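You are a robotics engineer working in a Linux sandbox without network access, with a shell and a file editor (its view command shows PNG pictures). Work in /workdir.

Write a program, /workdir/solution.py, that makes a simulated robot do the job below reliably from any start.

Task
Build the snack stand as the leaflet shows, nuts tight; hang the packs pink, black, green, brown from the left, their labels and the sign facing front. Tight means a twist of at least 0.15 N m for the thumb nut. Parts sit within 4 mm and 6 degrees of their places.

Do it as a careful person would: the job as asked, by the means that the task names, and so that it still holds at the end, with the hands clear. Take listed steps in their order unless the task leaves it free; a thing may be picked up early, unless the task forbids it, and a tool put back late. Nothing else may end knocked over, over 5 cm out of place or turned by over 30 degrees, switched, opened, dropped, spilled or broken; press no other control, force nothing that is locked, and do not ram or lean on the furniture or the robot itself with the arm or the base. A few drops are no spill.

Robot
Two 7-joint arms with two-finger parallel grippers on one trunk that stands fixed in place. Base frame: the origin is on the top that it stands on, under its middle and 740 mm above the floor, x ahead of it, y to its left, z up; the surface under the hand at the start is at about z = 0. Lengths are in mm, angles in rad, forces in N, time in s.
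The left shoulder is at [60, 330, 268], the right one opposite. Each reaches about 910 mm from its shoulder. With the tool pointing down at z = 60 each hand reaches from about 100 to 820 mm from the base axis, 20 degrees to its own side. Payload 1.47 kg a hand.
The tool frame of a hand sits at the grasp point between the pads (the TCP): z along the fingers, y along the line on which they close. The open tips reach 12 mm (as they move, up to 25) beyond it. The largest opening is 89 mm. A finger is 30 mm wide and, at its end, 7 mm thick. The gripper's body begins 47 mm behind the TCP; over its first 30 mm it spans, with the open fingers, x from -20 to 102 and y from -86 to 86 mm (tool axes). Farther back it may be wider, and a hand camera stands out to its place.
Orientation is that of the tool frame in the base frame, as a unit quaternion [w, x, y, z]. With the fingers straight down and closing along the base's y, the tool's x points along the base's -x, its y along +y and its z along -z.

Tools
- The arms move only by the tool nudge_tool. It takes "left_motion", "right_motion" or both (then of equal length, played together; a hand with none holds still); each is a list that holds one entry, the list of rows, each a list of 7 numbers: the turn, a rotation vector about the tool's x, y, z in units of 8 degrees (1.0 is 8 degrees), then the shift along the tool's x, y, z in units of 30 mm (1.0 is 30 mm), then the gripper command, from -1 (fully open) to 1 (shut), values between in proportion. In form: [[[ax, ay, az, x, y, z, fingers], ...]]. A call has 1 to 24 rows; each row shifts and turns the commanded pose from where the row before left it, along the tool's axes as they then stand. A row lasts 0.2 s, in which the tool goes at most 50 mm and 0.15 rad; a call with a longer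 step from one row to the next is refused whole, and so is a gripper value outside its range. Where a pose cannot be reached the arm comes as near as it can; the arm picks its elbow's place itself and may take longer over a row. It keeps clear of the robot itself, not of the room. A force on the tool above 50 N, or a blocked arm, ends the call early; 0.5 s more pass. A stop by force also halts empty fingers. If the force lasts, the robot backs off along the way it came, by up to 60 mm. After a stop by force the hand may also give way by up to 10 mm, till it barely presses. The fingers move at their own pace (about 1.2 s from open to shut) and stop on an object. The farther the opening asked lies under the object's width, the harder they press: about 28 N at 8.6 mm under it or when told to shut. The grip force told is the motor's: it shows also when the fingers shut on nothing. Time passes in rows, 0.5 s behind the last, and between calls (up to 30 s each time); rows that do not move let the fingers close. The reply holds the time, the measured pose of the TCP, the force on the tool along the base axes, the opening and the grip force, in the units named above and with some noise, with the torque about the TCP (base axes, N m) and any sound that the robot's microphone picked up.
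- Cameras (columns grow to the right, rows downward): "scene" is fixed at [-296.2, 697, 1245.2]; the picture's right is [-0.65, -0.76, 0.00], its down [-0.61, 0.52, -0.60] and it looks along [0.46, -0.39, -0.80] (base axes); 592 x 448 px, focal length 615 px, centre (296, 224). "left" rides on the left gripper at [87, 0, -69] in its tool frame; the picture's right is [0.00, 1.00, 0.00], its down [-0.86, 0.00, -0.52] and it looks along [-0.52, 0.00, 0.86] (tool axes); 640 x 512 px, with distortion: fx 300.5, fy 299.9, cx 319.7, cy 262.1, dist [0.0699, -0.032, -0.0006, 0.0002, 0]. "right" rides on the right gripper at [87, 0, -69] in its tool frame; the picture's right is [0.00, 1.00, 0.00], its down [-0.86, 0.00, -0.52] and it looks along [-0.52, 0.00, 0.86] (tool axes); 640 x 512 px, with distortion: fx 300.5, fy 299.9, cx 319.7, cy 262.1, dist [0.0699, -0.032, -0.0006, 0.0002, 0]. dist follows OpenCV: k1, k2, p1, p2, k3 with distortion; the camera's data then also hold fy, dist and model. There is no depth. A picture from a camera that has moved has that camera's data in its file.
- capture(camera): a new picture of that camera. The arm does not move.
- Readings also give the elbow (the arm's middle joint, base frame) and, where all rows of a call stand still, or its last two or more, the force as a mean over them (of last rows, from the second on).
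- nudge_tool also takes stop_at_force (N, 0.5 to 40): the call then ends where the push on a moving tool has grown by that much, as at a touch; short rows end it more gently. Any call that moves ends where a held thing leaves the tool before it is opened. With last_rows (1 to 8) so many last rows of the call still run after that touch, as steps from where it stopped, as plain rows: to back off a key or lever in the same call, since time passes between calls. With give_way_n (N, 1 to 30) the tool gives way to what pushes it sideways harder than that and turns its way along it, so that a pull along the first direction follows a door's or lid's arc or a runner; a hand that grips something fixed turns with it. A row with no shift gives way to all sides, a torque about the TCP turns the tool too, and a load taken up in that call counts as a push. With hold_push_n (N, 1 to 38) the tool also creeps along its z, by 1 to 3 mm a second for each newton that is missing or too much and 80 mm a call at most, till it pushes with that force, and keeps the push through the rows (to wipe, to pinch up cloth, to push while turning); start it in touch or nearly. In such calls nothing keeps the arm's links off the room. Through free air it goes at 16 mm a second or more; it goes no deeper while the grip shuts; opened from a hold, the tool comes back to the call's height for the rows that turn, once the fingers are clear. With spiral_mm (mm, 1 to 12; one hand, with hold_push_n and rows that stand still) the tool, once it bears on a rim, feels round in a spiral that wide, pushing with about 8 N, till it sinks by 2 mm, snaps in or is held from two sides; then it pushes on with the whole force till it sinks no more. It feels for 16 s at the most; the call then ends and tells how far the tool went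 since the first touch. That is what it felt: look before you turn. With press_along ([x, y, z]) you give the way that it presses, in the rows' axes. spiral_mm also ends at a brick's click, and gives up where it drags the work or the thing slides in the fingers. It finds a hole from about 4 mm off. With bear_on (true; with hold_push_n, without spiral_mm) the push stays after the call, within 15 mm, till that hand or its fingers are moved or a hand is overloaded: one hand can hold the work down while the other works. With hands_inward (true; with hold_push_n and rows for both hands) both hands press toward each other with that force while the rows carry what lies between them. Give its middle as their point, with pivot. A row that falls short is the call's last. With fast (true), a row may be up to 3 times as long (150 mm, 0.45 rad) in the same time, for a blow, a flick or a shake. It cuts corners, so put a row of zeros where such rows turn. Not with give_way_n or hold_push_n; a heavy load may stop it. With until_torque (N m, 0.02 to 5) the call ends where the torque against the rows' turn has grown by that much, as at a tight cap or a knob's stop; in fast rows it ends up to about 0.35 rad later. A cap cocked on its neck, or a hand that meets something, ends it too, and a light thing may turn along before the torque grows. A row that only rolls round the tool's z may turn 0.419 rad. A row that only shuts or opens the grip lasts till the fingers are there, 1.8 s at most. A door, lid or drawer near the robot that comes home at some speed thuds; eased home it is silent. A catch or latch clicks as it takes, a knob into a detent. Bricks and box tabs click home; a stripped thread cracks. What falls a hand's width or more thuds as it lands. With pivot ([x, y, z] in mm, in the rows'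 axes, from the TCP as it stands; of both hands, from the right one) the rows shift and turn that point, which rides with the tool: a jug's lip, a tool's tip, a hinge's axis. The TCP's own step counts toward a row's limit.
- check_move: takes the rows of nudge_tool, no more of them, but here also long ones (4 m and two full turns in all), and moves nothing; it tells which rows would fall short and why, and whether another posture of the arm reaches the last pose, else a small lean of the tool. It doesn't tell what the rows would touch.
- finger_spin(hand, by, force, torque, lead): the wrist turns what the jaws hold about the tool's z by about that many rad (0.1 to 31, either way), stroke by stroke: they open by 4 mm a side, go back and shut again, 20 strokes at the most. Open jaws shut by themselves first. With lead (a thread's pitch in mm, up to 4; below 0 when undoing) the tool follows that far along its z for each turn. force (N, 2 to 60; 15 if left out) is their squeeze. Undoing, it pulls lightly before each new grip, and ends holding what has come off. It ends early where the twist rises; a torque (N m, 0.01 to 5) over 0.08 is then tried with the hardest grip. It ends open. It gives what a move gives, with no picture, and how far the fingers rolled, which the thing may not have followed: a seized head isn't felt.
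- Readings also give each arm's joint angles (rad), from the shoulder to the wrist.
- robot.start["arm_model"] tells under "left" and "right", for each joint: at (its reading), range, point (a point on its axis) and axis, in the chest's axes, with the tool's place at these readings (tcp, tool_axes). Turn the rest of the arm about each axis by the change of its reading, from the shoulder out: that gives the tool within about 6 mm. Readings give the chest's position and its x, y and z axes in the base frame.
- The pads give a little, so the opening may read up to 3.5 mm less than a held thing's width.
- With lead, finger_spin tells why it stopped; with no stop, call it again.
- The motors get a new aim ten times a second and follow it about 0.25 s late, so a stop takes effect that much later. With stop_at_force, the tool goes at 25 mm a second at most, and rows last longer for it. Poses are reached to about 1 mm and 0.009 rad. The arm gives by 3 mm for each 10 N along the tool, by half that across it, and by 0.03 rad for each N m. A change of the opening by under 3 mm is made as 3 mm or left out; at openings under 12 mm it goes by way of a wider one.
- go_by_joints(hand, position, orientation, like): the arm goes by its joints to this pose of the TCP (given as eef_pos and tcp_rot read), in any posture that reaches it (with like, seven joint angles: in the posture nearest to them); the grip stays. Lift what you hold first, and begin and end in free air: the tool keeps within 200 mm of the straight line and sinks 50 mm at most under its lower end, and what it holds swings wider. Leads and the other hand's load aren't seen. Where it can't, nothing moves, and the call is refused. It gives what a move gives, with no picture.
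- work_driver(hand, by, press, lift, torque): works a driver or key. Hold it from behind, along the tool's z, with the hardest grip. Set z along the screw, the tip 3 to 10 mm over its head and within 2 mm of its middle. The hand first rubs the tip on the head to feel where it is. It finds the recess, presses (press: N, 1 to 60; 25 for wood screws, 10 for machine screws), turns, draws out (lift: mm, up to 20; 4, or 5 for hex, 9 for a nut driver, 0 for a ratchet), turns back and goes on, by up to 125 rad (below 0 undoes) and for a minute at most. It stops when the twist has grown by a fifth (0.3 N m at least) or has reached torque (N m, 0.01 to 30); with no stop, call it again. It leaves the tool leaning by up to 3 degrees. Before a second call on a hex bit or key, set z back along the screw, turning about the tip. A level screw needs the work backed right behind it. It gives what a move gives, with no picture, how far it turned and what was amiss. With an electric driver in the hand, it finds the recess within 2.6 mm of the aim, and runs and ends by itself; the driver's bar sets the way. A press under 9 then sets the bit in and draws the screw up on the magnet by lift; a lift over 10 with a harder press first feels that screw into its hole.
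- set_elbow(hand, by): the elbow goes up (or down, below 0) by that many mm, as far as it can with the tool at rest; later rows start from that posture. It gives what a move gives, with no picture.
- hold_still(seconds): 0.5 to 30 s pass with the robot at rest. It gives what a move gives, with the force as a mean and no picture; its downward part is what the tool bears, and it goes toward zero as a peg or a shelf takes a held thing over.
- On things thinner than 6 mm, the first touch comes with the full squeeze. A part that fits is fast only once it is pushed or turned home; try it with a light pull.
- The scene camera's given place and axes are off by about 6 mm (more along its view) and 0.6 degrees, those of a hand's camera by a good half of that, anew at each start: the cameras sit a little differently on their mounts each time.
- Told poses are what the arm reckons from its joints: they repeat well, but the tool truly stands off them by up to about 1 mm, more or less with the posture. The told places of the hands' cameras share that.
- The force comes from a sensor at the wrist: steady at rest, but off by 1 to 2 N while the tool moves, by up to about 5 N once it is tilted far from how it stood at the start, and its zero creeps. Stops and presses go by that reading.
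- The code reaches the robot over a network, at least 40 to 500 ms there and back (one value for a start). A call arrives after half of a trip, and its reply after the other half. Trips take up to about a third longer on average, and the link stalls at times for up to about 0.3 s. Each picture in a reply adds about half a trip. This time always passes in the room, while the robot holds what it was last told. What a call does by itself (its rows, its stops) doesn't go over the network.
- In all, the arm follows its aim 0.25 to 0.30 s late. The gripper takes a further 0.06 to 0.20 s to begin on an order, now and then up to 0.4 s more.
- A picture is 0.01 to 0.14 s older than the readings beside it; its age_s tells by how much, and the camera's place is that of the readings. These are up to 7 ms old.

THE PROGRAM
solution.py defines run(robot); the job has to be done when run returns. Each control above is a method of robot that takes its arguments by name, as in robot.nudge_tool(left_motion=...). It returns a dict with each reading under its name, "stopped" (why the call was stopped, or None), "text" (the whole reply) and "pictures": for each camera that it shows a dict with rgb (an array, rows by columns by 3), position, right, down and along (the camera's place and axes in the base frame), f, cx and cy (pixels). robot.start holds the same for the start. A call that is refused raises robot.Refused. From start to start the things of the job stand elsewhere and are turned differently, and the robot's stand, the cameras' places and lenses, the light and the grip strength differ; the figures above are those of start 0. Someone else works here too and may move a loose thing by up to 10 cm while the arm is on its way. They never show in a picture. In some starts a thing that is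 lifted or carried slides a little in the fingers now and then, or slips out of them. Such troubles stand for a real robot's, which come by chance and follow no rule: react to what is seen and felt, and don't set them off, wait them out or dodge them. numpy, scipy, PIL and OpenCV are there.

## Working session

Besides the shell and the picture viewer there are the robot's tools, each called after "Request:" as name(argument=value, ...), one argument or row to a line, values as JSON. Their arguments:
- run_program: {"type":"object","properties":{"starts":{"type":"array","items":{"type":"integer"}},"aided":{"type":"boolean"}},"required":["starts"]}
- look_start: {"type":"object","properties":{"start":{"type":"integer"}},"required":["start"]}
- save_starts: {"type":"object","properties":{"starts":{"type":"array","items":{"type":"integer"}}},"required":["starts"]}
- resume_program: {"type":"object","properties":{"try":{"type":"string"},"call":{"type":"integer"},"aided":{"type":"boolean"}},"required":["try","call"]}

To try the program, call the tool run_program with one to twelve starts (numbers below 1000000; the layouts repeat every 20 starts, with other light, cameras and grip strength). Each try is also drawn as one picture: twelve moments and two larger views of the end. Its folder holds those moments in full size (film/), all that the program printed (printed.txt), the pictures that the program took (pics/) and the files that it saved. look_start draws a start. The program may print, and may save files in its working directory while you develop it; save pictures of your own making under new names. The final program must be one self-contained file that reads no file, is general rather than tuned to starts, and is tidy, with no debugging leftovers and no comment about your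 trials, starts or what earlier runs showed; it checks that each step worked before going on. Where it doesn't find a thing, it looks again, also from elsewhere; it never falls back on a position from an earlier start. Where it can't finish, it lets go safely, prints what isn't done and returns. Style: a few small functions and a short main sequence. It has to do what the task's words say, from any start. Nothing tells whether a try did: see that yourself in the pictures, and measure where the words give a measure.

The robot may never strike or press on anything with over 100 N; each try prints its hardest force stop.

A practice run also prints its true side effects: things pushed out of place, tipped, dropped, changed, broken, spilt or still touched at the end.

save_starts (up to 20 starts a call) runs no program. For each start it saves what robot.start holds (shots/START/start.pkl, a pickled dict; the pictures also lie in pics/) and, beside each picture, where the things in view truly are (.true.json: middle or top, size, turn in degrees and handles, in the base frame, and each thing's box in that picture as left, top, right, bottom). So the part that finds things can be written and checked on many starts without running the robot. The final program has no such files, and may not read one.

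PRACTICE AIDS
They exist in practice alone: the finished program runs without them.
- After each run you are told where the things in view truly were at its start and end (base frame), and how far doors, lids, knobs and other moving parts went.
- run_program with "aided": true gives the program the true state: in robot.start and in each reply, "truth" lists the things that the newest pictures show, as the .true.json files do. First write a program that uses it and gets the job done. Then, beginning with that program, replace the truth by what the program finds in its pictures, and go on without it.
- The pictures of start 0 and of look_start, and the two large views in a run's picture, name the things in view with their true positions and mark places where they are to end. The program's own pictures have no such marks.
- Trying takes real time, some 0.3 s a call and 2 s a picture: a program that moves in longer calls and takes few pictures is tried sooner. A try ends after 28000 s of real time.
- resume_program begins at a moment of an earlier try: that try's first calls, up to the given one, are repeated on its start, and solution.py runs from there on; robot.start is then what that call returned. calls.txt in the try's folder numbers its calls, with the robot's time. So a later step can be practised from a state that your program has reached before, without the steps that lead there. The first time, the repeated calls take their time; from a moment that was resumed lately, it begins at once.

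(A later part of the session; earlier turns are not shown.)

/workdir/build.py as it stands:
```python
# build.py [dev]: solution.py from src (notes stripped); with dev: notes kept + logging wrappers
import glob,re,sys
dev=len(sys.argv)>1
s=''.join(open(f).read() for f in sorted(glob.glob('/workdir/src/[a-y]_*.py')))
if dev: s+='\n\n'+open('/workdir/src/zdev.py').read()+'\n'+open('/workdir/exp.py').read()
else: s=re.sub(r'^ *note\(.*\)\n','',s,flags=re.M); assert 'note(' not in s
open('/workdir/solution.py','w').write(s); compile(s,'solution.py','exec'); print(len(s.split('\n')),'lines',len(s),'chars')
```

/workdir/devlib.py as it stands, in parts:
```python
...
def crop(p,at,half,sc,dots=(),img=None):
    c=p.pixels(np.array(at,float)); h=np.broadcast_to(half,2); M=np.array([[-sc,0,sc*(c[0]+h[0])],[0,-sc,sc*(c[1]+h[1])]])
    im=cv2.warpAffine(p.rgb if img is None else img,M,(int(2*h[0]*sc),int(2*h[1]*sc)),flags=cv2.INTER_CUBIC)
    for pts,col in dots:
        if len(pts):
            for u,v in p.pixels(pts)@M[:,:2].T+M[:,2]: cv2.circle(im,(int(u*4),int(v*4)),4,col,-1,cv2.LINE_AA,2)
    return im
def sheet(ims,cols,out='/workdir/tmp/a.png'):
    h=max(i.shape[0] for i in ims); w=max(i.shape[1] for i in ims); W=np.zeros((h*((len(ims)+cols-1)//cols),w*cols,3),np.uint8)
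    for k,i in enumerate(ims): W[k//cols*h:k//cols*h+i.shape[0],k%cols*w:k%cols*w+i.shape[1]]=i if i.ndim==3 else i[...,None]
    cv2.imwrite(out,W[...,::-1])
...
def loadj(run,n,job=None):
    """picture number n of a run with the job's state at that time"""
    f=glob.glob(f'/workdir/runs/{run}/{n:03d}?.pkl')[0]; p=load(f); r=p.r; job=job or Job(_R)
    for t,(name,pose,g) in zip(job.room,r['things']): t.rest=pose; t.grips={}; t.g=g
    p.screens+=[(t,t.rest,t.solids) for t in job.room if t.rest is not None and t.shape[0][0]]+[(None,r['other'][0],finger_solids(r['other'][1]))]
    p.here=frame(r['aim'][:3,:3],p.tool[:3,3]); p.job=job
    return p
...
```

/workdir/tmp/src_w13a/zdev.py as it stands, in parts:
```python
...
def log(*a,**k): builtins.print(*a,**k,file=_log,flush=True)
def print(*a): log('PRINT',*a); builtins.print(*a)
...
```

```bash
cd /workdir && cat src/j_small.py; cat src/zdev.py; cat exp.py
```

```text
# ---------------------------------------------------------------- nuts and hooks

TIGHT = 0.2  # N m: the twist that is asked for, with a margin for the sensor


def settle(job, part):
    """Sets a small part down on what lies right under it: pictures tell its height less well than its place."""
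    gaps = []
    for ground in (job.walls, job.board, job.base):
        points, (low, high) = apply(inv(ground.rest) @ part.rest, part.balls()[:, None, :3]), ground.bounds.swapaxes(0, 1)
        gaps += list((points - high)[((points > low) & (points < high))[..., :2].all(-1), 2])
    part.rest = shift(z=-min((gap for gap in gaps if abs(gap) < 3.8), default=0)) @ part.rest


def sightings(job, model, pictures, near, reach):
    """The scores and poses at which the pictures show a small part like the model, within that reach of a place."""
    seeds, found = [], []
    for spot in model.spots(pictures) + model.spots(pictures, 0.3):
        if norm(spot[:2, 3] - near[:2]) < reach and all(norm(spot[:3, 3] - seed) > 7 for seed in seeds):
            seeds.append(spot[:3, 3])
            levels = [0] + [top - 2 for ground, top in ((job.base, 22), (job.board, 30))
                            if ground.distance(seeds[-1] + top * Z) < 8]
            guesses = [shift(z=level) @ spot @ way for level in levels for way in model.ways]
            pose, score = best_fit(model, guesses, pictures, model.slack)
            depth, across, _ = apply(inv(job.leaflet.rest) @ pose, model.core)
            if score > 0.2 and -8 < apply(pose, model.core)[2] < 70 and (depth < -12 or abs(across) > 215):
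                found.append((score, pose))
    return found


def round_up(job, pictures, near=np.zeros(3), reach=np.inf):
    """Gives the loose nuts and hooks, the likeliest first, the places at which the pictures show them within that reach."""
    def rank(entry):
        middle = apply(entry[1], kind[0].core)
        letdowns = sum(norm(middle - place) < 15 for place in job.letdowns)
        return job.board.distance(middle, 999.0) / 2000 + letdowns / 4 - entry[0]

    for kind in (job.nuts, job.hooks):
        loose = [part for part in kind if not part.fitted]
        found = sightings(job, kind[0], pictures, near, reach + 15) if loose else []
        found += [(min(part.score, 0.5), part.rest) for part in loose
                  if part.rest is not None and norm(part.middle - near) > reach]
        found.sort(key=lambda entry: -entry[0])
        middles = [apply(pose, kind[0].core) for _, pose in found]
        found = [(score, pose) for k, (score, pose) in enumerate(found)
                 if all(norm(middles[k] - other) > (13 if score >= 0.5 else 22) for other in middles[:k])]
        for part, (part.score, part.rest) in zip(loose, sorted(found, key=rank) + 4 * [(0.0, None)]):
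            if part.rest is not None:
                settle(job, part)
                note("round up", part.name, part.middle.round(), part.rest, part.score)


def inspect(job, kind):
    """Looks at the likeliest loose part of a kind from close by, or for it anew. Gives those that it could measure."""
    first = next(part for part in kind if not part.fitted)
    for attempt in range(6):
        if first.rest is not None:
            near = first.middle
            round_up(job, look(job.left, near, yaws=np.array(AROUND) + 25 * attempt, count=3), near, 60)
            if measured := [part for part in kind if not part.fitted and part.score > 0.55]:
                return measured
            job.letdowns.append(near)
        if first.rest is None or attempt % 2:
            round_up(job, overview(job.left, 40 * attempt) + (overview(job.right, 40 * attempt) if attempt else []))
    raise Failed(f"a {first.name} is not to be found")


def offer(part, goal):
    """Carries a part to just beside its goal, where the camera sees both. Gives the picture."""
    (arm, grip), = part.grips.items()
    poses = approach(goal @ inv(grip))
    if not any(arm.travel(frame(at=-aside * unit(poses[0][:3, 0] * (1, 1, 0))) @ poses[0], poses) for aside in (25, 12, 0)):
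        raise Failed(f"there is no free way for the {part.name}")
    return regard(arm, part)


def choose(job, measured, seats, lies):
    """One of the measured parts and a plan for it: to a seat, else onto the posts' block, to be taken anew from there."""
    small = job.nuts + job.hooks + [job.walls]
    for skew, aim, part in itertools.product((0, 7, -7, 14, -14), ("seat", "upright", "lying", "as it is"), measured):
        stops = [job.board.rest @ shift(z=30) @ lie for lie in lies]
        stops = [stop for stop in stops if clearance(small, placed(stop, part.balls()), [part]).min() > 3]
        lying = [stop for stop in stops if (abs(stop[2, 2]) < 0.1 if part in job.nuts else stop[1, 2] > 0.8)]
        goals = {"seat": seats if skew == 0 else [], "upright": [stop for stop in stops if stop[2, 2] > 0.9],
                 "lying": lying if part.middle[2] < 33 or part.rest[1, 2] < 0.7 else [],
                 "as it is": [stop for stop in stops if part.fitted and stop[:3, 2] @ part.rest[:3, 2] > 0.9]}[aim]
        if goals and (plan := plan_grasp(job.left, part, goals, skew)):
            note("plan", aim, skew, plan[1], part.rest @ plan[0], plan[2] @ plan[0])
            return part, aim == "seat", skew, plan
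    job.letdowns += [part.middle for part in measured]
    raise Failed(f"there is no room to grasp a {measured[0].name}")


def fetch(job, part, kind, seats, lies):
    """Takes a part that sits amiss, or a loose one of its kind, so that it can go to one of the seats: then its goal.

    A nut's faces look alike, so one that was set down on the way keeps the pose that it was given."""
    arm = job.left
    park(job.right)
    for stops in range(4):
        measured = [part] if part.fitted or stops and kind is job.nuts else inspect(job, kind)
        arm.grip(part.grasps[0][1] + SPARE)
        chosen, direct, skew, (grasp, width, part.goal) = choose(job, measured, seats, lies)
        part.rest, chosen.rest = chosen.rest, part.rest
        take(part, {arm: grasp @ turn(Z, skew)}, width, width + SPARE, (2, 2, 0.1, 1, 1, 3))
        part.grips[arm] = inv(grasp)
        carry(part, shift(z=24) @ part.pose, 4)
        arm.move(shift(z=max(30, 115 - arm.aim[2, 3])) @ arm.aim)
        if direct:
            return
        offer(part, part.goal)
        carry(part, shift(z=15) @ part.goal)
        lower(part, part.goal, 2.5)
        let_go(part, width + SPARE)
    raise Failed(f"the {part.name} can't be turned as needed")


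def set_nut(job, nut, hole):
    """Sets a nut on the stud in a hole of the rail, down to where the thread begins. One that sinks past it is upside down."""
    if nut.fitted and nut.middle[2] < job.rail.rest[2, 3] + 17:
        nut.rest = flat(nut.middle - 6 * Z) @ OVERTURNED
    if not nut.grips:
        fetch(job, nut, job.nuts, [job.rail.rest @ hole @ flat(14 * Z, yaw) for yaw in range(0, 360, 20)], NUT_LIES)
    pictures = offer(nut, nut.goal)
    job.rail.check(pictures, STANDING)
    post, _ = fit(Thing("post", [("any", [STUD])]), job.rail.rest @ hole @ shift(z=-172), pictures,
                  (0.5, 0.5, 0.1, 0.01, 0.01, 0.01), reaches=(4, 2.5, 2), spacing=1.5)
    seat = enter(nut, dither(flat(apply(post, (0, 0, 186)), yaw_of(nut.goal)), 0.9, 0.9), 9)
    let_go(nut, 36)
    verify(nut, seat, [job.left], (1, 1, 3, 2, 2, 0.1))


def run_down(arm):
    """Turns the nut in the hand down in short strokes, for the rail leaves little room, and gives the twist reached.

    Each stroke presses down, so that the loose post doesn't turn along."""
    def tool(angle, press=0.0):
        return shift(z=-press) @ start @ turn(Z, angle)

    def reach_back(angle):
        arm.grip(33)
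        arm.move(tool(angle))

    start, most = arm.aim, 0.0
    stroke = [(tool(-23), 0), (tool(-23, 4), 0), (tool(0, 4), 0), (tool(23, 4), 0),
              (tool(23), 0), (tool(23), 33), (tool(0), 33), (tool(-23), 33)]
    reach_back(-23)
    for _ in range(25):
        if play({arm: 3 * stroke}, until_torque=0.12):
            reach_back(-23)
            zero = arm.torque[2]
            play({arm: stroke[:2]})
            for angle in range(-19, 23, 4):
                arm.move(tool(angle, 4))
                if (most := max(most, arm.torque[2] - zero)) > 1.4 * TIGHT:
                    break
            arm.move(shift(z=4) @ arm.aim)
            if most > TIGHT:
                break
            reach_back(-23)
    reach_back(0)
    return most


def tighten(job, nut, hole):
    plate = job.rail.rest @ hole @ shift(z=8)
    arm = job.left if plate[1, 3] > job.rail.rest[1, 3] else job.right
    park(arm.other)
    grasp = grasp_at(np.r_[nut.rest[:2, 3], plate[2, 3] + 5], 26, yaw_of(plate) - 90 * np.sign(hole[1, 3]))
    take(nut, {arm: inv(nut.rest) @ grasp}, 25.6, 36, (2, 2, 0.3, 0.1, 0.1, 0.1), [turn(Z, 23), turn(Z, -23)])
    nut.grips = {}
    most = run_down(arm)
    note("twist", most)
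    arm.narrowest = -np.inf
    arm.move(shift(z=60) @ arm.aim, 12)
    verify(nut, flat(np.r_[nut.rest[:2, 3], plate[2, 3]]), [arm], (1.5, 1.5, 3, 1, 1, 0.1))
    if most <= TIGHT:
        raise Failed("a nut doesn't get tight")


def set_hook(job, hook, notch):
    """Sets a hook astride the rail beside its notch, then into the notch."""
    if not hook.grips:
        fetch(job, hook, job.hooks, [job.rail.rest @ notch], HOOK_LIES)
    job.rail.check(offer(hook, job.rail.rest @ notch), STANDING)
    beside = shift(0, -7 * np.sign(notch[1, 3]), 6)
    astride = enter(hook, dither(job.rail.rest @ notch @ beside @ shift(z=4), 1, 0, 7), 15) @ shift(z=-4)
    feel_height(hook, astride)
    carry(hook, shift(z=3) @ hook.pose)
    enter(hook, [goal for y in (0, 0.5) for goal in dither(astride @ inv(beside) @ shift(y=y), 0, 1, 7)], 6)
    let_go(hook, 24)
    verify(hook, job.rail.rest @ notch, [job.left], (1.5, 2, 2, 3, 3, 3), (3, 3, 3, 6, 8, 8))


# ---------------------------------------------------------------- packs

HOVERING = np.array([-84, 0, 59])
THREADING = ((-62, 0, 14), (-50, 0, 14), (-39, 0, 8), (-25.5, 0, 8))
HANGING = np.array([-25.5, 0, 2.7])


def watch(job, pack, hook):
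    """Measures a pack in the right hand and its hook with the left hand's camera, from behind the stand if it gets there."""
    yaws = np.array((-150, -135, 180, -120) if job.right.aim[1, 3] < pack.pose[1, 3] else (165, 180, -165, -150, -135))
    behind = yaws if job.rail.rest[0, 0] > 0 else 180 - yaws
    job.left.grip(14)
    pictures = regard(job.right, pack, look(job.left, pack.pose[:3, 3], 290, 55, np.r_[behind, 180 - behind], 1))
    with contextlib.suppress(Failed):  # from the front, the pack hides the hook
        hook.check(pictures, (2, 1, 0.5, 1, 2, 3))


def set_pack(job, pack, hook, notch):
    """The right hand threads a pack on a hook, unless it hangs there already."""
    def at(point):
        return frame(job.rail.rest[:3, :3], apply(hook.rest, point))

    arm, hook.rest = job.right, job.rail.rest @ notch
    if not pack.grips and norm((pack.rest - at(HANGING))[:3, 3]) > 25:
        park(job.left)
        if not (plan := plan_grasp(arm, pack, [at(HANGING)], rise=165, lead=frame(at=HOVERING - HANGING - 45 * Z))):
            raise Failed(f"there is no room to grasp the {pack.name}")
        take(pack, {arm: plan[0]}, 3.0, 20, (3, 1, 0.3, 0.3, 1, 3), [shift(z=165)])
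        carry(pack, shift(z=165) @ pack.pose, 10)
    if pack.grips:
        park(job.left)
        bring(pack, [at(HOVERING)], *(frame(at=point - HOVERING) for point in (THREADING[0], HANGING)))
        carry(pack, at(THREADING[0]), 5, stop_at_force=3)
        watch(job, pack, hook)
        carry(pack, at(THREADING[0]))
        if any(carry(pack, at(point), 2, stop_at_force=3) for point in THREADING[1:]) \
                or lower(pack, at(HANGING - 8 * Z), 3) < 2:
            for point in (*THREADING[::-1], HOVERING):
                carry(pack, at(point))
            raise Failed(f"the {pack.name} missed its hook")
        let_go(pack, 14)
    verify(pack, at(HANGING), [job.left], (6, 2, 2, 4, 4, 6), (15, 6, 5, 12, 12, 25))
# development wrappers: logging + picture dumps + checkpoints
import pickle,builtins,time,os,traceback
np.set_printoptions(precision=3,suppress=True,linewidth=200)
_log=open('log.txt','w')
def log(*a,**k): builtins.print(*a,**k,file=_log,flush=True)
def print(*a): log('PRINT',*a); builtins.print(*a)
def show(T): return f"{T[:3,3].round(1)} y{yaw_of(T):.1f} z{T[:3,2].round(3)[:2]}"
def note(*a): log('    *',*[show(x) if np.shape(x)==(4,4) else round(float(x),2) if isinstance(x,(float,np.floating)) else x for x in a])
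_N=[0]; CAP=[2500]
_call=Arm.call
def call(self,control,**kw):
    if self.reading['t']>CAP[0]: raise RuntimeError('dev time cap')
    _N[0]+=1
    try: s=_call(self,control,**kw)
    except self.robot.Refused as e:
        _N[0]-=1; log('   REFUSED',control,np.round(kw.get('position',[]),0),np.round(kw.get('like',[]),2),str(e)[:300]); raise
    o={k:v for k,v in kw.items() if k not in('left_motion','right_motion','position','orientation','like','hand')}
    r=self.reading; _TRUTH.append((_N[0],r.get('truth')))
    extra=[l for l in r['text'].split('\n') if not l.startswith(('t:','left_','right_','chest','left joints','right joints','stopped'))]
    for a in [self]+[self.other]*(self.other.side+'_motion' in kw):
        T=a.pose; n=len(kw.get(a.side+'_motion',[[]])[0])
        log(f"  #{_N[0]} {a.side[0]} {control[:5]}{n or ''} t{r['t']} p{T[:3,3].round(1)} y{yaw_of(T@DOWN):.1f} z{T[:3,2].round(3)[:2]} w{a.width}/{r[a.side+'_gripper_force']:.0f} F{a.force} M{a.torque}",(str(a.joints.round(1))+('' if np.abs(a.joints-kw['like']).max()<0.15 else ' UNLIKE '+str(np.round(kw['like'],1)))) if control[:2]=='go' else '',o or '',(s or '')[:170],' | '.join(extra)[:300])
    return s
Arm.call=call
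_TRUTH=[]
_cap=Arm.capture
class _Spy:
    def __init__(s,robot): s.robot=robot
    def capture(s,**k): s.r=s.robot.capture(**k); return s.r
def capture(self,name=None):
    _N[0]+=1
    robot=self.robot; self.robot=spy=_Spy(robot); p=_cap(self); self.robot=robot
    r=dict(spy.r); data=dict(r['pictures'][self.side]); r['pictures']={self.side:data}; p.truth=r.get('truth')
    r['side']=self.side; r['reading']={k:v for k,v in self.reading.items() if k not in('pictures','text','truth','arm_model')}; r['mount']=self.mount; r['aim']=self.aim
    r['things']=[(t.name,t.pose,{a.side:g for a,g in t.grips.items()}) for t in self.room]; r['other']=(self.other.pose,self.other.width)
    name=name or '%03d%s'%(_N[0],self.side[0]); p.name=name
    cv2.imwrite(name+'.png',data['rgb'][...,::-1]); data['rgb']=None
    pickle.dump(r,open(name+'.pkl','wb')); log(f'  #{_N[0]} picture',name)
    return p
Arm.capture=capture
def checkpoint(job,name):
    log(f'== {name} after call {_N[0]} t{job.left.reading["t"]} cpu{time.process_time():.0f}')
    pickle.dump(dict(n=_N[0],things=[(t.rest,{a.side:g for a,g in t.grips.items()}) for t in job.room],arms={a.side:(a.aim,a.asked,a.mount) for a in(job.left,job.right)},model=job.left.reading['arm_model'],fitted=[getattr(t,'fitted',None) for t in job.room],extra=[{k:getattr(t,k) for k in('origin','goal','misses') if hasattr(t,k)} for t in job.room],narrow=[a.narrowest for a in job.arms],reading={k:v for k,v in job.left.reading.items() if k not in('pictures','truth')},
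        pictures=[getattr(p,'name',None) for p in getattr(job,'pictures',[])],dir=getattr(job,'picdir',os.getcwd())),open(f'state_{name}.pkl','wb'))
def restore(robot,run,name):
    s=pickle.load(open(f'/workdir/runs/{run}/state_{name}.pkl','rb'))
    class R: start={**s['reading'],**robot.start,'pictures':pickle.load(open('/workdir/shots/0/start.pkl','rb'))['pictures']}; Refused=robot.Refused
    job=Job(R); _N[0]=s['n']
    for a in(job.left,job.right): a.robot=robot; a.aim,a.asked,a.mount=s['arms'][a.side]
    for t,(rest,g) in zip(job.room,s['things']): t.rest=rest; t.grips={getattr(job,k):v for k,v in g.items()}
    for t,f in zip(job.room,s.get('fitted',())): t.fitted=f
    for t,e in zip(job.room,s.get('extra',())): t.__dict__.update(e)
    for a,n in zip(job.arms,s.get('narrow',())): a.narrowest=n
    if 'extra' not in s and name not in('survey','posts'):
        for t in job.posts+[job.rail]: t.fitted=True
    job.surveys=1
    return job

def drive(robot,run=None,name=None,first=0,last=99):
    """runs steps first..last, from a checkpoint if given"""
    if run: job=restore(robot,run,name)
    else: job=Job(robot)
    for k,(step,*args) in enumerate(steps(job)):
        if first<=k<=last:
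            persist(job,step,*args)
    withdraw(job); checkpoint(job,'end')
    return job

_persist=persist
def persist(job,step,part,*a):
    k=next(k for k,s in enumerate(steps(job)) if s[0] is step and s[1] is part)
    log(f'-- step {k} {step.__name__}')
    try: _persist(job,step,part,*a)
    except Exception: log(traceback.format_exc()); raise
    checkpoint(job,f's{k+1}')
_survey=survey
def survey(job):
    first=not job.surveys; _survey(job)
    if first: checkpoint(job,'s0')
def topple(job,pack,rng):
    arm=job.right
    plan=plan_grasp(arm,pack,[pack.rest],rise=165)
    take(pack,{arm:plan[0]},3.0,20,(3,1,.3,.3,1,3),[shift(z=165)])
    carry(pack,shift(z=165)@pack.pose,10)
    goals=[]
    for _ in range(60):
        at=pack.origin[:3,3]*(1,1,0)+np.r_[rng.uniform(-110,110,2),22]
        g=flat(at,rng.uniform(-90,90))@turn(Y,rng.choice([-28,28]))@shift(z=136)
        lie=flat(at,yaw_of(g))@turn(Y,90*np.sign(g[:3,2]@flat((0,0,0),yaw_of(g))[:3,0]))@shift(z=136)
        room=[t for t in job.room if t is not job.clutter and t is not job.walls]
        if min(clearance(room,placed(x,pack.balls()),[pack]).min() for x in(g,lie))>8 and apart(placed(lie,pack.balls())[None],arm.chain.column)>-10: goals.append(shift(z=50)@g)
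    bring(pack,goals,shift(z=-40))
    carry(pack,shift(z=-48)@pack.pose,5,stop_at_force=3)
    let_go(pack,30); g=pack.rest; pack.rest=None; park(arm)
    return g
def run(robot):
    try:
        job=Job(robot); survey(job); rng=np.random.default_rng(int(abs(job.base.rest[0,3])*100)); at=[]
        for k in rng.permutation(4)[:2]:
            try: at.append(topple(job,job.packs[k],rng))
            except Failed as e: print(e); draw_back(job.right); job.packs[k].grips={}
        checkpoint(job,'toppled')
        P=overview(job.left)+overview(job.right); T={t['name']:t for p in P for t in p.truth or () if 'pack' in t['name']}
        for t in T.values():
            log('TRUTH',t)
            if t['tilt']>30: log('LOOK',t['name']); look(job.right,np.array(t['centre']),260,count=3)
        park(job.right); checkpoint(job,'end')
    except Exception as e:
        log(traceback.format_exc()); builtins.print('CRASH',repr(e)[:200])
```

```bash
cd /workdir && cp exp.py tmp/exp_topple.py && cp tmp/exp_plain.py exp.py && python build.py && wc -l solution.py && cat exp.py && cat devlib.py && cat dryall && ls runs | tail -30
```

```text
1683 lines 85987 chars
1682 solution.py
_run=run
def run(robot):
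    try: _run(robot)
    except Exception as e:
        log(traceback.format_exc()); builtins.print('CRASH',repr(e)[:200])
import pickle,glob,sys,json,os,time
for f in sorted(glob.glob('/workdir/src/[a-y]_*.py')): exec(compile(open(f).read(),f,'exec'))
np.set_printoptions(precision=2,suppress=True,linewidth=170)
def load(f,mount=None):
    r=pickle.load(open(f,'rb')); s=r['side']; d=r['pictures'][s]
    if d['rgb'] is None: d['rgb']=cv2.imread(f[:-4]+'.png')[...,::-1]
    p=Picture(d,r['reading'][s+'_eef_pos'],r['reading'][s+'_grip_width'],r.get('mount',MOUNT) if mount is None else mount); p.r=r; p.name=f; return p
def truth(st):
    th={}
    for c in ['scene','left','right']:
        for t in json.load(open(f'/workdir/shots/{st%20}/pics/000_{c}.true.json'))['things']: th[(t['name'],tuple(t['centre']))]=t
    return list(th.values())
SET=sorted(glob.glob('/workdir/runs/012_start*'))
def rtruth(run,name): return sorted([t for t in json.load(open(run+'/truth.json')) if name in t['name']],key=lambda t:t['centre'][1])
def surveypics(run,s):
    m=load(run+('/posts_0.pkl' if s=='l' else '/endr_0.pkl')).r['mount']
    return [load(f'{run}/{s}{k}.pkl',m) for k in range(3)]
def crop(p,at,half,sc,dots=(),img=None):
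    c=p.pixels(np.array(at,float)); h=np.broadcast_to(half,2); M=np.array([[-sc,0,sc*(c[0]+h[0])],[0,-sc,sc*(c[1]+h[1])]])
    im=cv2.warpAffine(p.rgb if img is None else img,M,(int(2*h[0]*sc),int(2*h[1]*sc)),flags=cv2.INTER_CUBIC)
    for pts,col in dots:
        if len(pts):
            for u,v in p.pixels(pts)@M[:,:2].T+M[:,2]: cv2.circle(im,(int(u*4),int(v*4)),4,col,-1,cv2.LINE_AA,2)
    return im
def sheet(ims,cols,out='/workdir/tmp/a.png'):
    h=max(i.shape[0] for i in ims); w=max(i.shape[1] for i in ims); W=np.zeros((h*((len(ims)+cols-1)//cols),w*cols,3),np.uint8)
    for k,i in enumerate(ims): W[k//cols*h:k//cols*h+i.shape[0],k%cols*w:k%cols*w+i.shape[1]]=i if i.ndim==3 else i[...,None]
    cv2.imwrite(out,W[...,::-1])
def over(p,thing,pose,at,half,sc,spacing=2.5):
    shape=thing if isinstance(thing,Thing) else Thing("x",thing)
    return crop(p,apply(pose,at),half,sc,[(apply(pose,pts),(0,255,255) if k%2==0 else (0,255,0)) for k,(paint,pts,n) in enumerate(visible_outline(shape,pose,p,spacing))])
def tpose(t,z=0): return flat((*t['centre'][:2],z),t['yaw']+90)
def show(T): return f"{T[:3,3].round(1)} yaw {yaw_of(T):.1f} z{T[:3,2].round(3)[:2]}"
def note(*a): pass
class _R: start=pickle.load(open('/workdir/shots/0/start.pkl','rb')); Refused=KeyError
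def loadj(run,n,job=None):
    """picture number n of a run with the job's state at that time"""
    f=glob.glob(f'/workdir/runs/{run}/{n:03d}?.pkl')[0]; p=load(f); r=p.r; job=job or Job(_R)
    for t,(name,pose,g) in zip(job.room,r['things']): t.rest=pose; t.grips={}; t.g=g
    p.screens+=[(t,t.rest,t.solids) for t in job.room if t.rest is not None and t.shape[0][0]]+[(None,r['other'][0],finger_solids(r['other'][1]))]
    p.here=frame(r['aim'][:3,:3],p.tool[:3,3]); p.job=job
    return p
def verbose():
    global note
    def note(*a): print('    *',*[show(x) if np.shape(x)==(4,4) else round(float(x),2) if isinstance(x,(float,np.floating)) else x for x in a])
WALL={0:-594,1:-638,2:-740,3:-633,4:-638,5:-585,6:-585,7:-586,8:-687,9:-587,10:-583,11:-635,12:-586,13:-576,14:-640,15:-584,16:-693,17:-643,18:-695,19:-542}
def layout(st,rng=None):
    """a Job whose things stand as in the saved start, with posts and rail already built"""
    class R: start=pickle.load(open(f'/workdir/shots/{st}/start.pkl','rb')); Refused=KeyError
    job=Job(R); T=truth(st); g=lambda n:[t for t in T if n in t['name']]
    job.base.rest=tpose(g('stand base')[0]); 
    ps=g('post'); job.board.rest=flat(np.mean([p['centre'] for p in ps],0)*(1,1,0),wrap(2*(ps[0]['yaw']+90))/2)
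    job.sign.rest=tpose(g('stand sign')[0],5); job.clutter.rest=shift(z=58)
    job.leaflet.rest=flat((job.board.rest[0,3]+60,job.board.rest[1,3]+20,6))@turn(Y,30)
    for p,S in zip(job.posts,SOCKETS): p.rest=job.base.rest@S@shift(z=-30)
    job.rail.rest=job.base.rest@shift(22.5,0,178)
    for p,n in zip(job.packs,('pink','spiral','green','chocolate')):
        if g(n): p.rest=tpose(g(n)[0],136.5); p.rest=flat(p.rest[:3,3],wrap(2*yaw_of(p.rest))/2)
    job.side_wall.rest=shift(y=WALL[st]+float(os.environ.get('WALL',25)))
    for p,t in zip(job.nuts,g('nut')): p.rest=flat(t['centre'])@shift(z=-6)
    for p,t in zip(job.hooks,g('hook')):
        z=t['centre'][2]; lie=np.eye(4) if t['tilt']<45 else turn(Y,90) if z>25 else turn(X,90*(1 if rng is None else rng.choice([-1,1])))
        for _ in range(20):
            yaw=t['yaw']+90 if rng is None or z in(26,27) else rng.uniform(0,360)
            p.rest=flat(t['centre'],yaw)@lie@shift(22,0,-15.3)
            if clearance([job.board]+job.hooks,placed(p.rest,p.balls())+(0,0,3,0),[p]).min()>-1: break
    for a in (job.left,job.right):
        side=np.sign(a.chain.points[0][1]); P=pointing((160,330*side,600),-120*side); q=a.chain.postures(P); q=q[np.abs(q[:,2]).argmin()]
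        a.reading[a.side+'_joint angles']=q
    return job
def state(run,name):
    """the Job as it stood at a checkpoint of a run (offline)"""
    s=pickle.load(open(glob.glob(f'/workdir/runs/{run}*')[-1]+f'/state_{name}.pkl','rb'))
    class R: start={**_R.start,**s['reading']}; Refused=KeyError
    job=Job(R)
    for a in(job.left,job.right): a.aim,a.asked,a.mount=s['arms'][a.side]
    for t,(rest,g) in zip(job.room,s['things']): t.rest=rest; t.grips={getattr(job,k):v for k,v in g.items()}
    for t,f in zip(job.room,s.get('fitted',())): t.fitted=f
    return job
#!/bin/bash
cd /workdir; ./py dry.py $1 0 1 2 3 4 5 6 7 8 9 > tmp/dry_0.txt 2>&1 & ./py dry.py $1 10 11 12 13 14 15 16 17 18 19 > tmp/dry_1.txt 2>&1; wait; cat tmp/dry_0.txt tmp/dry_1.txt
038_start227
038_start230
038_start232
038_start233
038_start237
038_start239
038_start241
038_start245
038_start249
038_start254
039_start245
040_start245
041_start260
041_start262
041_start263
041_start265
041_start266
041_start268
041_start271
041_start274
041_start275
041_start276
041_start277
041_start278
042_start100
042_start102
042_start103
042_start106
042_start112
042_start117
```

```bash
cd /workdir && for s in 100 102 103 106 112 117; do echo == $s; grep -E "TRUTH|LOOK|picture|PRINT" runs/042_start$s/log.txt | cut -c1-260 | tail -22; done | head -150
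```

```text
== 100
  #14 picture 014r
  #16 picture 016r
  #18 picture 018r
  #20 picture 020r
  #24 picture 024r
  #26 picture 026r
  #30 picture 030r
PRINT there is no free way for the brown pack
  #41 picture 041r
  #56 picture 056l
  #58 picture 058l
  #60 picture 060l
  #68 picture 068r
  #70 picture 070r
  #72 picture 072r
TRUTH {'name': 'pink wafer hang pack', 'centre': [325.0, -324.0, 77.0], 'size': [76.0, 33.0, 145.0], 'yaw': -85.0, 'tilt': 0, 'foot_top_z': [4.0, 149.0]}
TRUTH {'name': 'spiral biscuit hang pack', 'centre': [194.0, -387.0, 25.0], 'size': [76.0, 33.0, 145.0], 'yaw': 0.0, 'tilt': 86, 'foot_top_z': [2.0, 48.0]}
LOOK spiral biscuit hang pack
  #75 picture 075r
  #77 picture 077r
TRUTH {'name': 'green wafer hang pack', 'centre': [387.0, -319.0, 77.0], 'size': [76.0, 35.0, 145.0], 'yaw': -85.0, 'tilt': 0, 'foot_top_z': [4.0, 149.0]}
TRUTH {'name': 'chocolate wafer hang pack', 'centre': [264.0, -331.0, 77.0], 'size': [76.0, 33.0, 145.0], 'yaw': -85.0, 'tilt': 0, 'foot_top_z': [4.0, 149.0]}
== 102
  #17 picture 017r
  #19 picture 019r
  #21 picture 021r
  #27 picture 027r
  #29 picture 029r
  #33 picture 033r
PRINT there is no free way for the brown pack
  #44 picture 044r
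  #58 picture 058l
  #60 picture 060l
  #62 picture 062l
  #70 picture 070r
  #72 picture 072r
  #74 picture 074r
TRUTH {'name': 'pink wafer hang pack', 'centre': [350.0, -496.0, 77.0], 'size': [76.0, 33.0, 145.0], 'yaw': -88.0, 'tilt': 0, 'foot_top_z': [4.0, 149.0]}
TRUTH {'name': 'spiral biscuit hang pack', 'centre': [226.0, -500.0, 77.0], 'size': [76.0, 33.0, 145.0], 'yaw': -88.0, 'tilt': 0, 'foot_top_z': [4.0, 149.0]}
TRUTH {'name': 'green wafer hang pack', 'centre': [476.0, -610.0, 13.0], 'size': [76.0, 35.0, 145.0], 'yaw': -17.0, 'tilt': 97, 'foot_top_z': [-13.0, 39.0]}
LOOK green wafer hang pack
  #81 picture 081r
  #86 picture 086r
  #91 picture 091r
TRUTH {'name': 'chocolate wafer hang pack', 'centre': [285.0, -500.0, 77.0], 'size': [76.0, 33.0, 145.0], 'yaw': -87.0, 'tilt': 0, 'foot_top_z': [4.0, 149.0]}
== 103
  #14 picture 014r
  #16 picture 016r
  #18 picture 018r
  #20 picture 020r
  #24 picture 024r
  #26 picture 026r
  #30 picture 030r
PRINT there is no free way for the pink pack
  #41 picture 041r
  #57 picture 057l
  #59 picture 059l
  #61 picture 061l
  #69 picture 069r
  #71 picture 071r
  #73 picture 073r
TRUTH {'name': 'pink wafer hang pack', 'centre': [342.0, -372.0, 77.0], 'size': [76.0, 33.0, 145.0], 'yaw': -78.0, 'tilt': 0, 'foot_top_z': [4.0, 149.0]}
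TRUTH {'name': 'spiral biscuit hang pack', 'centre': [83.0, -470.0, 14.0], 'size': [76.0, 33.0, 145.0], 'yaw': -122.0, 'tilt': 93, 'foot_top_z': [-12.0, 39.0]}
LOOK spiral biscuit hang pack
  #79 picture 079r
  #81 picture 081r
TRUTH {'name': 'green wafer hang pack', 'centre': [403.0, -358.0, 77.0], 'size': [76.0, 35.0, 145.0], 'yaw': -77.0, 'tilt': 0, 'foot_top_z': [4.0, 149.0]}
TRUTH {'name': 'chocolate wafer hang pack', 'centre': [282.0, -386.0, 77.0], 'size': [76.0, 33.0, 145.0], 'yaw': -77.0, 'tilt': 0, 'foot_top_z': [4.0, 149.0]}
== 106
  #18 picture 018r
  #20 picture 020r
  #24 picture 024r
  #26 picture 026r
  #30 picture 030r
  #43 picture 043r
  #57 picture 057l
  #59 picture 059l
  #61 picture 061l
  #69 picture 069r
  #71 picture 071r
  #73 picture 073r
TRUTH {'name': 'pink wafer hang pack', 'centre': [328.0, -351.0, 77.0], 'size': [76.0, 33.0, 145.0], 'yaw': -98.0, 'tilt': 0, 'foot_top_z': [4.0, 149.0]}
TRUTH {'name': 'spiral biscuit hang pack', 'centre': [373.0, -500.0, 14.0], 'size': [76.0, 33.0, 145.0], 'yaw': -116.0, 'tilt': 93, 'foot_top_z': [-11.0, 39.0]}
LOOK spiral biscuit hang pack
  #76 picture 076r
TRUTH {'name': 'green wafer hang pack', 'centre': [456.0, -433.0, 15.0], 'size': [76.0, 35.0, 145.0], 'yaw': -13.0, 'tilt': 94, 'foot_top_z': [-13.0, 42.0]}
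LOOK green wafer hang pack
  #78 picture 078r
  #80 picture 080r
  #82 picture 082r
TRUTH {'name': 'chocolate wafer hang pack', 'centre': [267.0, -342.0, 77.0], 'size': [76.0, 33.0, 145.0], 'yaw': -98.0, 'tilt': 0, 'foot_top_z': [4.0, 149.0]}
== 112
  #26 picture 026r
  #28 picture 028r
  #32 picture 032r
  #46 picture 046r
  #64 picture 064l
  #66 picture 066l
  #68 picture 068l
  #76 picture 076r
  #78 picture 078r
  #80 picture 080r
TRUTH {'name': 'pink wafer hang pack', 'centre': [465.0, -420.0, 15.0], 'size': [76.0, 33.0, 145.0], 'yaw': -72.0, 'tilt': 91, 'foot_top_z': [-10.0, 41.0]}
LOOK pink wafer hang pack
  #83 picture 083r
  #85 picture 085r
  #87 picture 087r
TRUTH {'name': 'spiral biscuit hang pack', 'centre': [117.0, -128.0, 14.0], 'size': [76.0, 33.0, 145.0], 'yaw': -161.0, 'tilt': 93, 'foot_top_z': [-10.0, 38.0]}
LOOK spiral biscuit hang pack
  #89 picture 089r
  #96 picture 096r
  #100 picture 100r
TRUTH {'name': 'green wafer hang pack', 'centre': [413.0, -333.0, 77.0], 'size': [76.0, 35.0, 145.0], 'yaw': -95.0, 'tilt': 0, 'foot_top_z': [4.0, 149.0]}
TRUTH {'name': 'chocolate wafer hang pack', 'centre': [290.0, -322.0, 77.0], 'size': [76.0, 33.0, 145.0], 'yaw': -95.0, 'tilt': 0, 'foot_top_z': [4.0, 149.0]}
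== 117
  #27 picture 027r
  #29 picture 029r
  #33 picture 033r
  #45 picture 045r
  #57 picture 057l
  #59 picture 059l
  #61 picture 061l
  #69 picture 069r
  #71 picture 071r
  #73 picture 073r
TRUTH {'name': 'pink wafer hang pack', 'centre': [364.0, -395.0, 77.0], 'size': [76.0, 33.0, 145.0], 'yaw': -97.0, 'tilt': 0, 'foot_top_z': [4.0, 149.0]}
TRUTH {'name': 'spiral biscuit hang pack', 'centre': [273.0, -493.0, 14.0], 'size': [76.0, 33.0, 145.0], 'yaw': -112.0, 'tilt': 92, 'foot_top_z': [-9.0, 38.0]}
LOOK spiral biscuit hang pack
  #76 picture 076r
  #78 picture 078r
  #80 picture 080r
TRUTH {'name': 'green wafer hang pack', 'centre': [425.0, -402.0, 77.0], 'size': [76.0, 35.0, 145.0], 'yaw': -97.0, 'tilt': 0, 'foot_top_z': [4.0, 149.0]}
TRUTH {'name': 'chocolate wafer hang pack', 'centre': [245.0, -428.0, 28.0], 'size': [76.0, 33.0, 145.0], 'yaw': -6.0, 'tilt': 84, 'foot_top_z': [-1.0, 56.0]}
LOOK chocolate wafer hang pack
  #82 picture 082r
  #84 picture 084r
  #86 picture 086r
```

```bash
cd /workdir && (WALL=28 ./dryall 3,4,7,8,9,10 > tmp/dry_reg.txt 2>&1 &) ; cat > tmp/v1.py <<'E'
from devlib import *
import re,ast
FALL=[]
for s in (100,102,103,106,112,117):
    L=open(f'/workdir/runs/042_start{s}/log.txt').read().split('\n'); cur=None
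    wide=[int(l.split()[0][1:]) for l in L[[k for k,l in enumerate(L) if l.startswith('== toppled')][0]:[k for k,l in enumerate(L) if l.startswith('TRUTH')][0]] if 'picture' in l]
    for l in L:
        if l.startswith('TRUTH'): t=ast.literal_eval(l[6:]); cur=None
        if l.startswith('LOOK'): cur=[]; FALL.append((f'042_start{s}',t,wide,cur))
        if 'picture' in l and cur is not None: cur.append(int(l.split()[0][1:]))
pickle.dump(FALL,open('/workdir/tmp/fall.pkl','wb'))
ims=[]
for run,t,wide,close in FALL:
    print(run,t,wide,close)
    p=loadj(run,close[0]); ims.append(crop(p,t['centre'],125,1.6))
sheet(ims,3)
E
./py tmp/v1.py
```

```text
042_start100 {'name': 'spiral biscuit hang pack', 'centre': [194.0, -387.0, 25.0], 'size': [76.0, 33.0, 145.0], 'yaw': 0.0, 'tilt': 86, 'foot_top_z': [2.0, 48.0]} [56, 58, 60, 68, 70, 72] [75, 77]
042_start102 {'name': 'green wafer hang pack', 'centre': [476.0, -610.0, 13.0], 'size': [76.0, 35.0, 145.0], 'yaw': -17.0, 'tilt': 97, 'foot_top_z': [-13.0, 39.0]} [58, 60, 62, 70, 72, 74] [81, 86, 91]
042_start103 {'name': 'spiral biscuit hang pack', 'centre': [83.0, -470.0, 14.0], 'size': [76.0, 33.0, 145.0], 'yaw': -122.0, 'tilt': 93, 'foot_top_z': [-12.0, 39.0]} [57, 59, 61, 69, 71, 73] [79, 81]
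042_start106 {'name': 'spiral biscuit hang pack', 'centre': [373.0, -500.0, 14.0], 'size': [76.0, 33.0, 145.0], 'yaw': -116.0, 'tilt': 93, 'foot_top_z': [-11.0, 39.0]} [57, 59, 61, 69, 71, 73] [76]
042_start106 {'name': 'green wafer hang pack', 'centre': [456.0, -433.0, 15.0], 'size': [76.0, 35.0, 145.0], 'yaw': -13.0, 'tilt': 94, 'foot_top_z': [-13.0, 42.0]} [57, 59, 61, 69, 71, 73] [78, 80, 82]
042_start112 {'name': 'pink wafer hang pack', 'centre': [465.0, -420.0, 15.0], 'size': [76.0, 33.0, 145.0], 'yaw': -72.0, 'tilt': 91, 'foot_top_z': [-10.0, 41.0]} [64, 66, 68, 76, 78, 80] [83, 85, 87]
042_start112 {'name': 'spiral biscuit hang pack', 'centre': [117.0, -128.0, 14.0], 'size': [76.0, 33.0, 145.0], 'yaw': -161.0, 'tilt': 93, 'foot_top_z': [-10.0, 38.0]} [64, 66, 68, 76, 78, 80] [89, 96, 100]
042_start117 {'name': 'spiral biscuit hang pack', 'centre': [273.0, -493.0, 14.0], 'size': [76.0, 33.0, 145.0], 'yaw': -112.0, 'tilt': 92, 'foot_top_z': [-9.0, 38.0]} [57, 59, 61, 69, 71, 73] [76, 78, 80]
042_start117 {'name': 'chocolate wafer hang pack', 'centre': [245.0, -428.0, 28.0], 'size': [76.0, 33.0, 145.0], 'yaw': -6.0, 'tilt': 84, 'foot_top_z': [-1.0, 56.0]} [57, 59, 61, 69, 71, 73] [82, 84, 86]
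```

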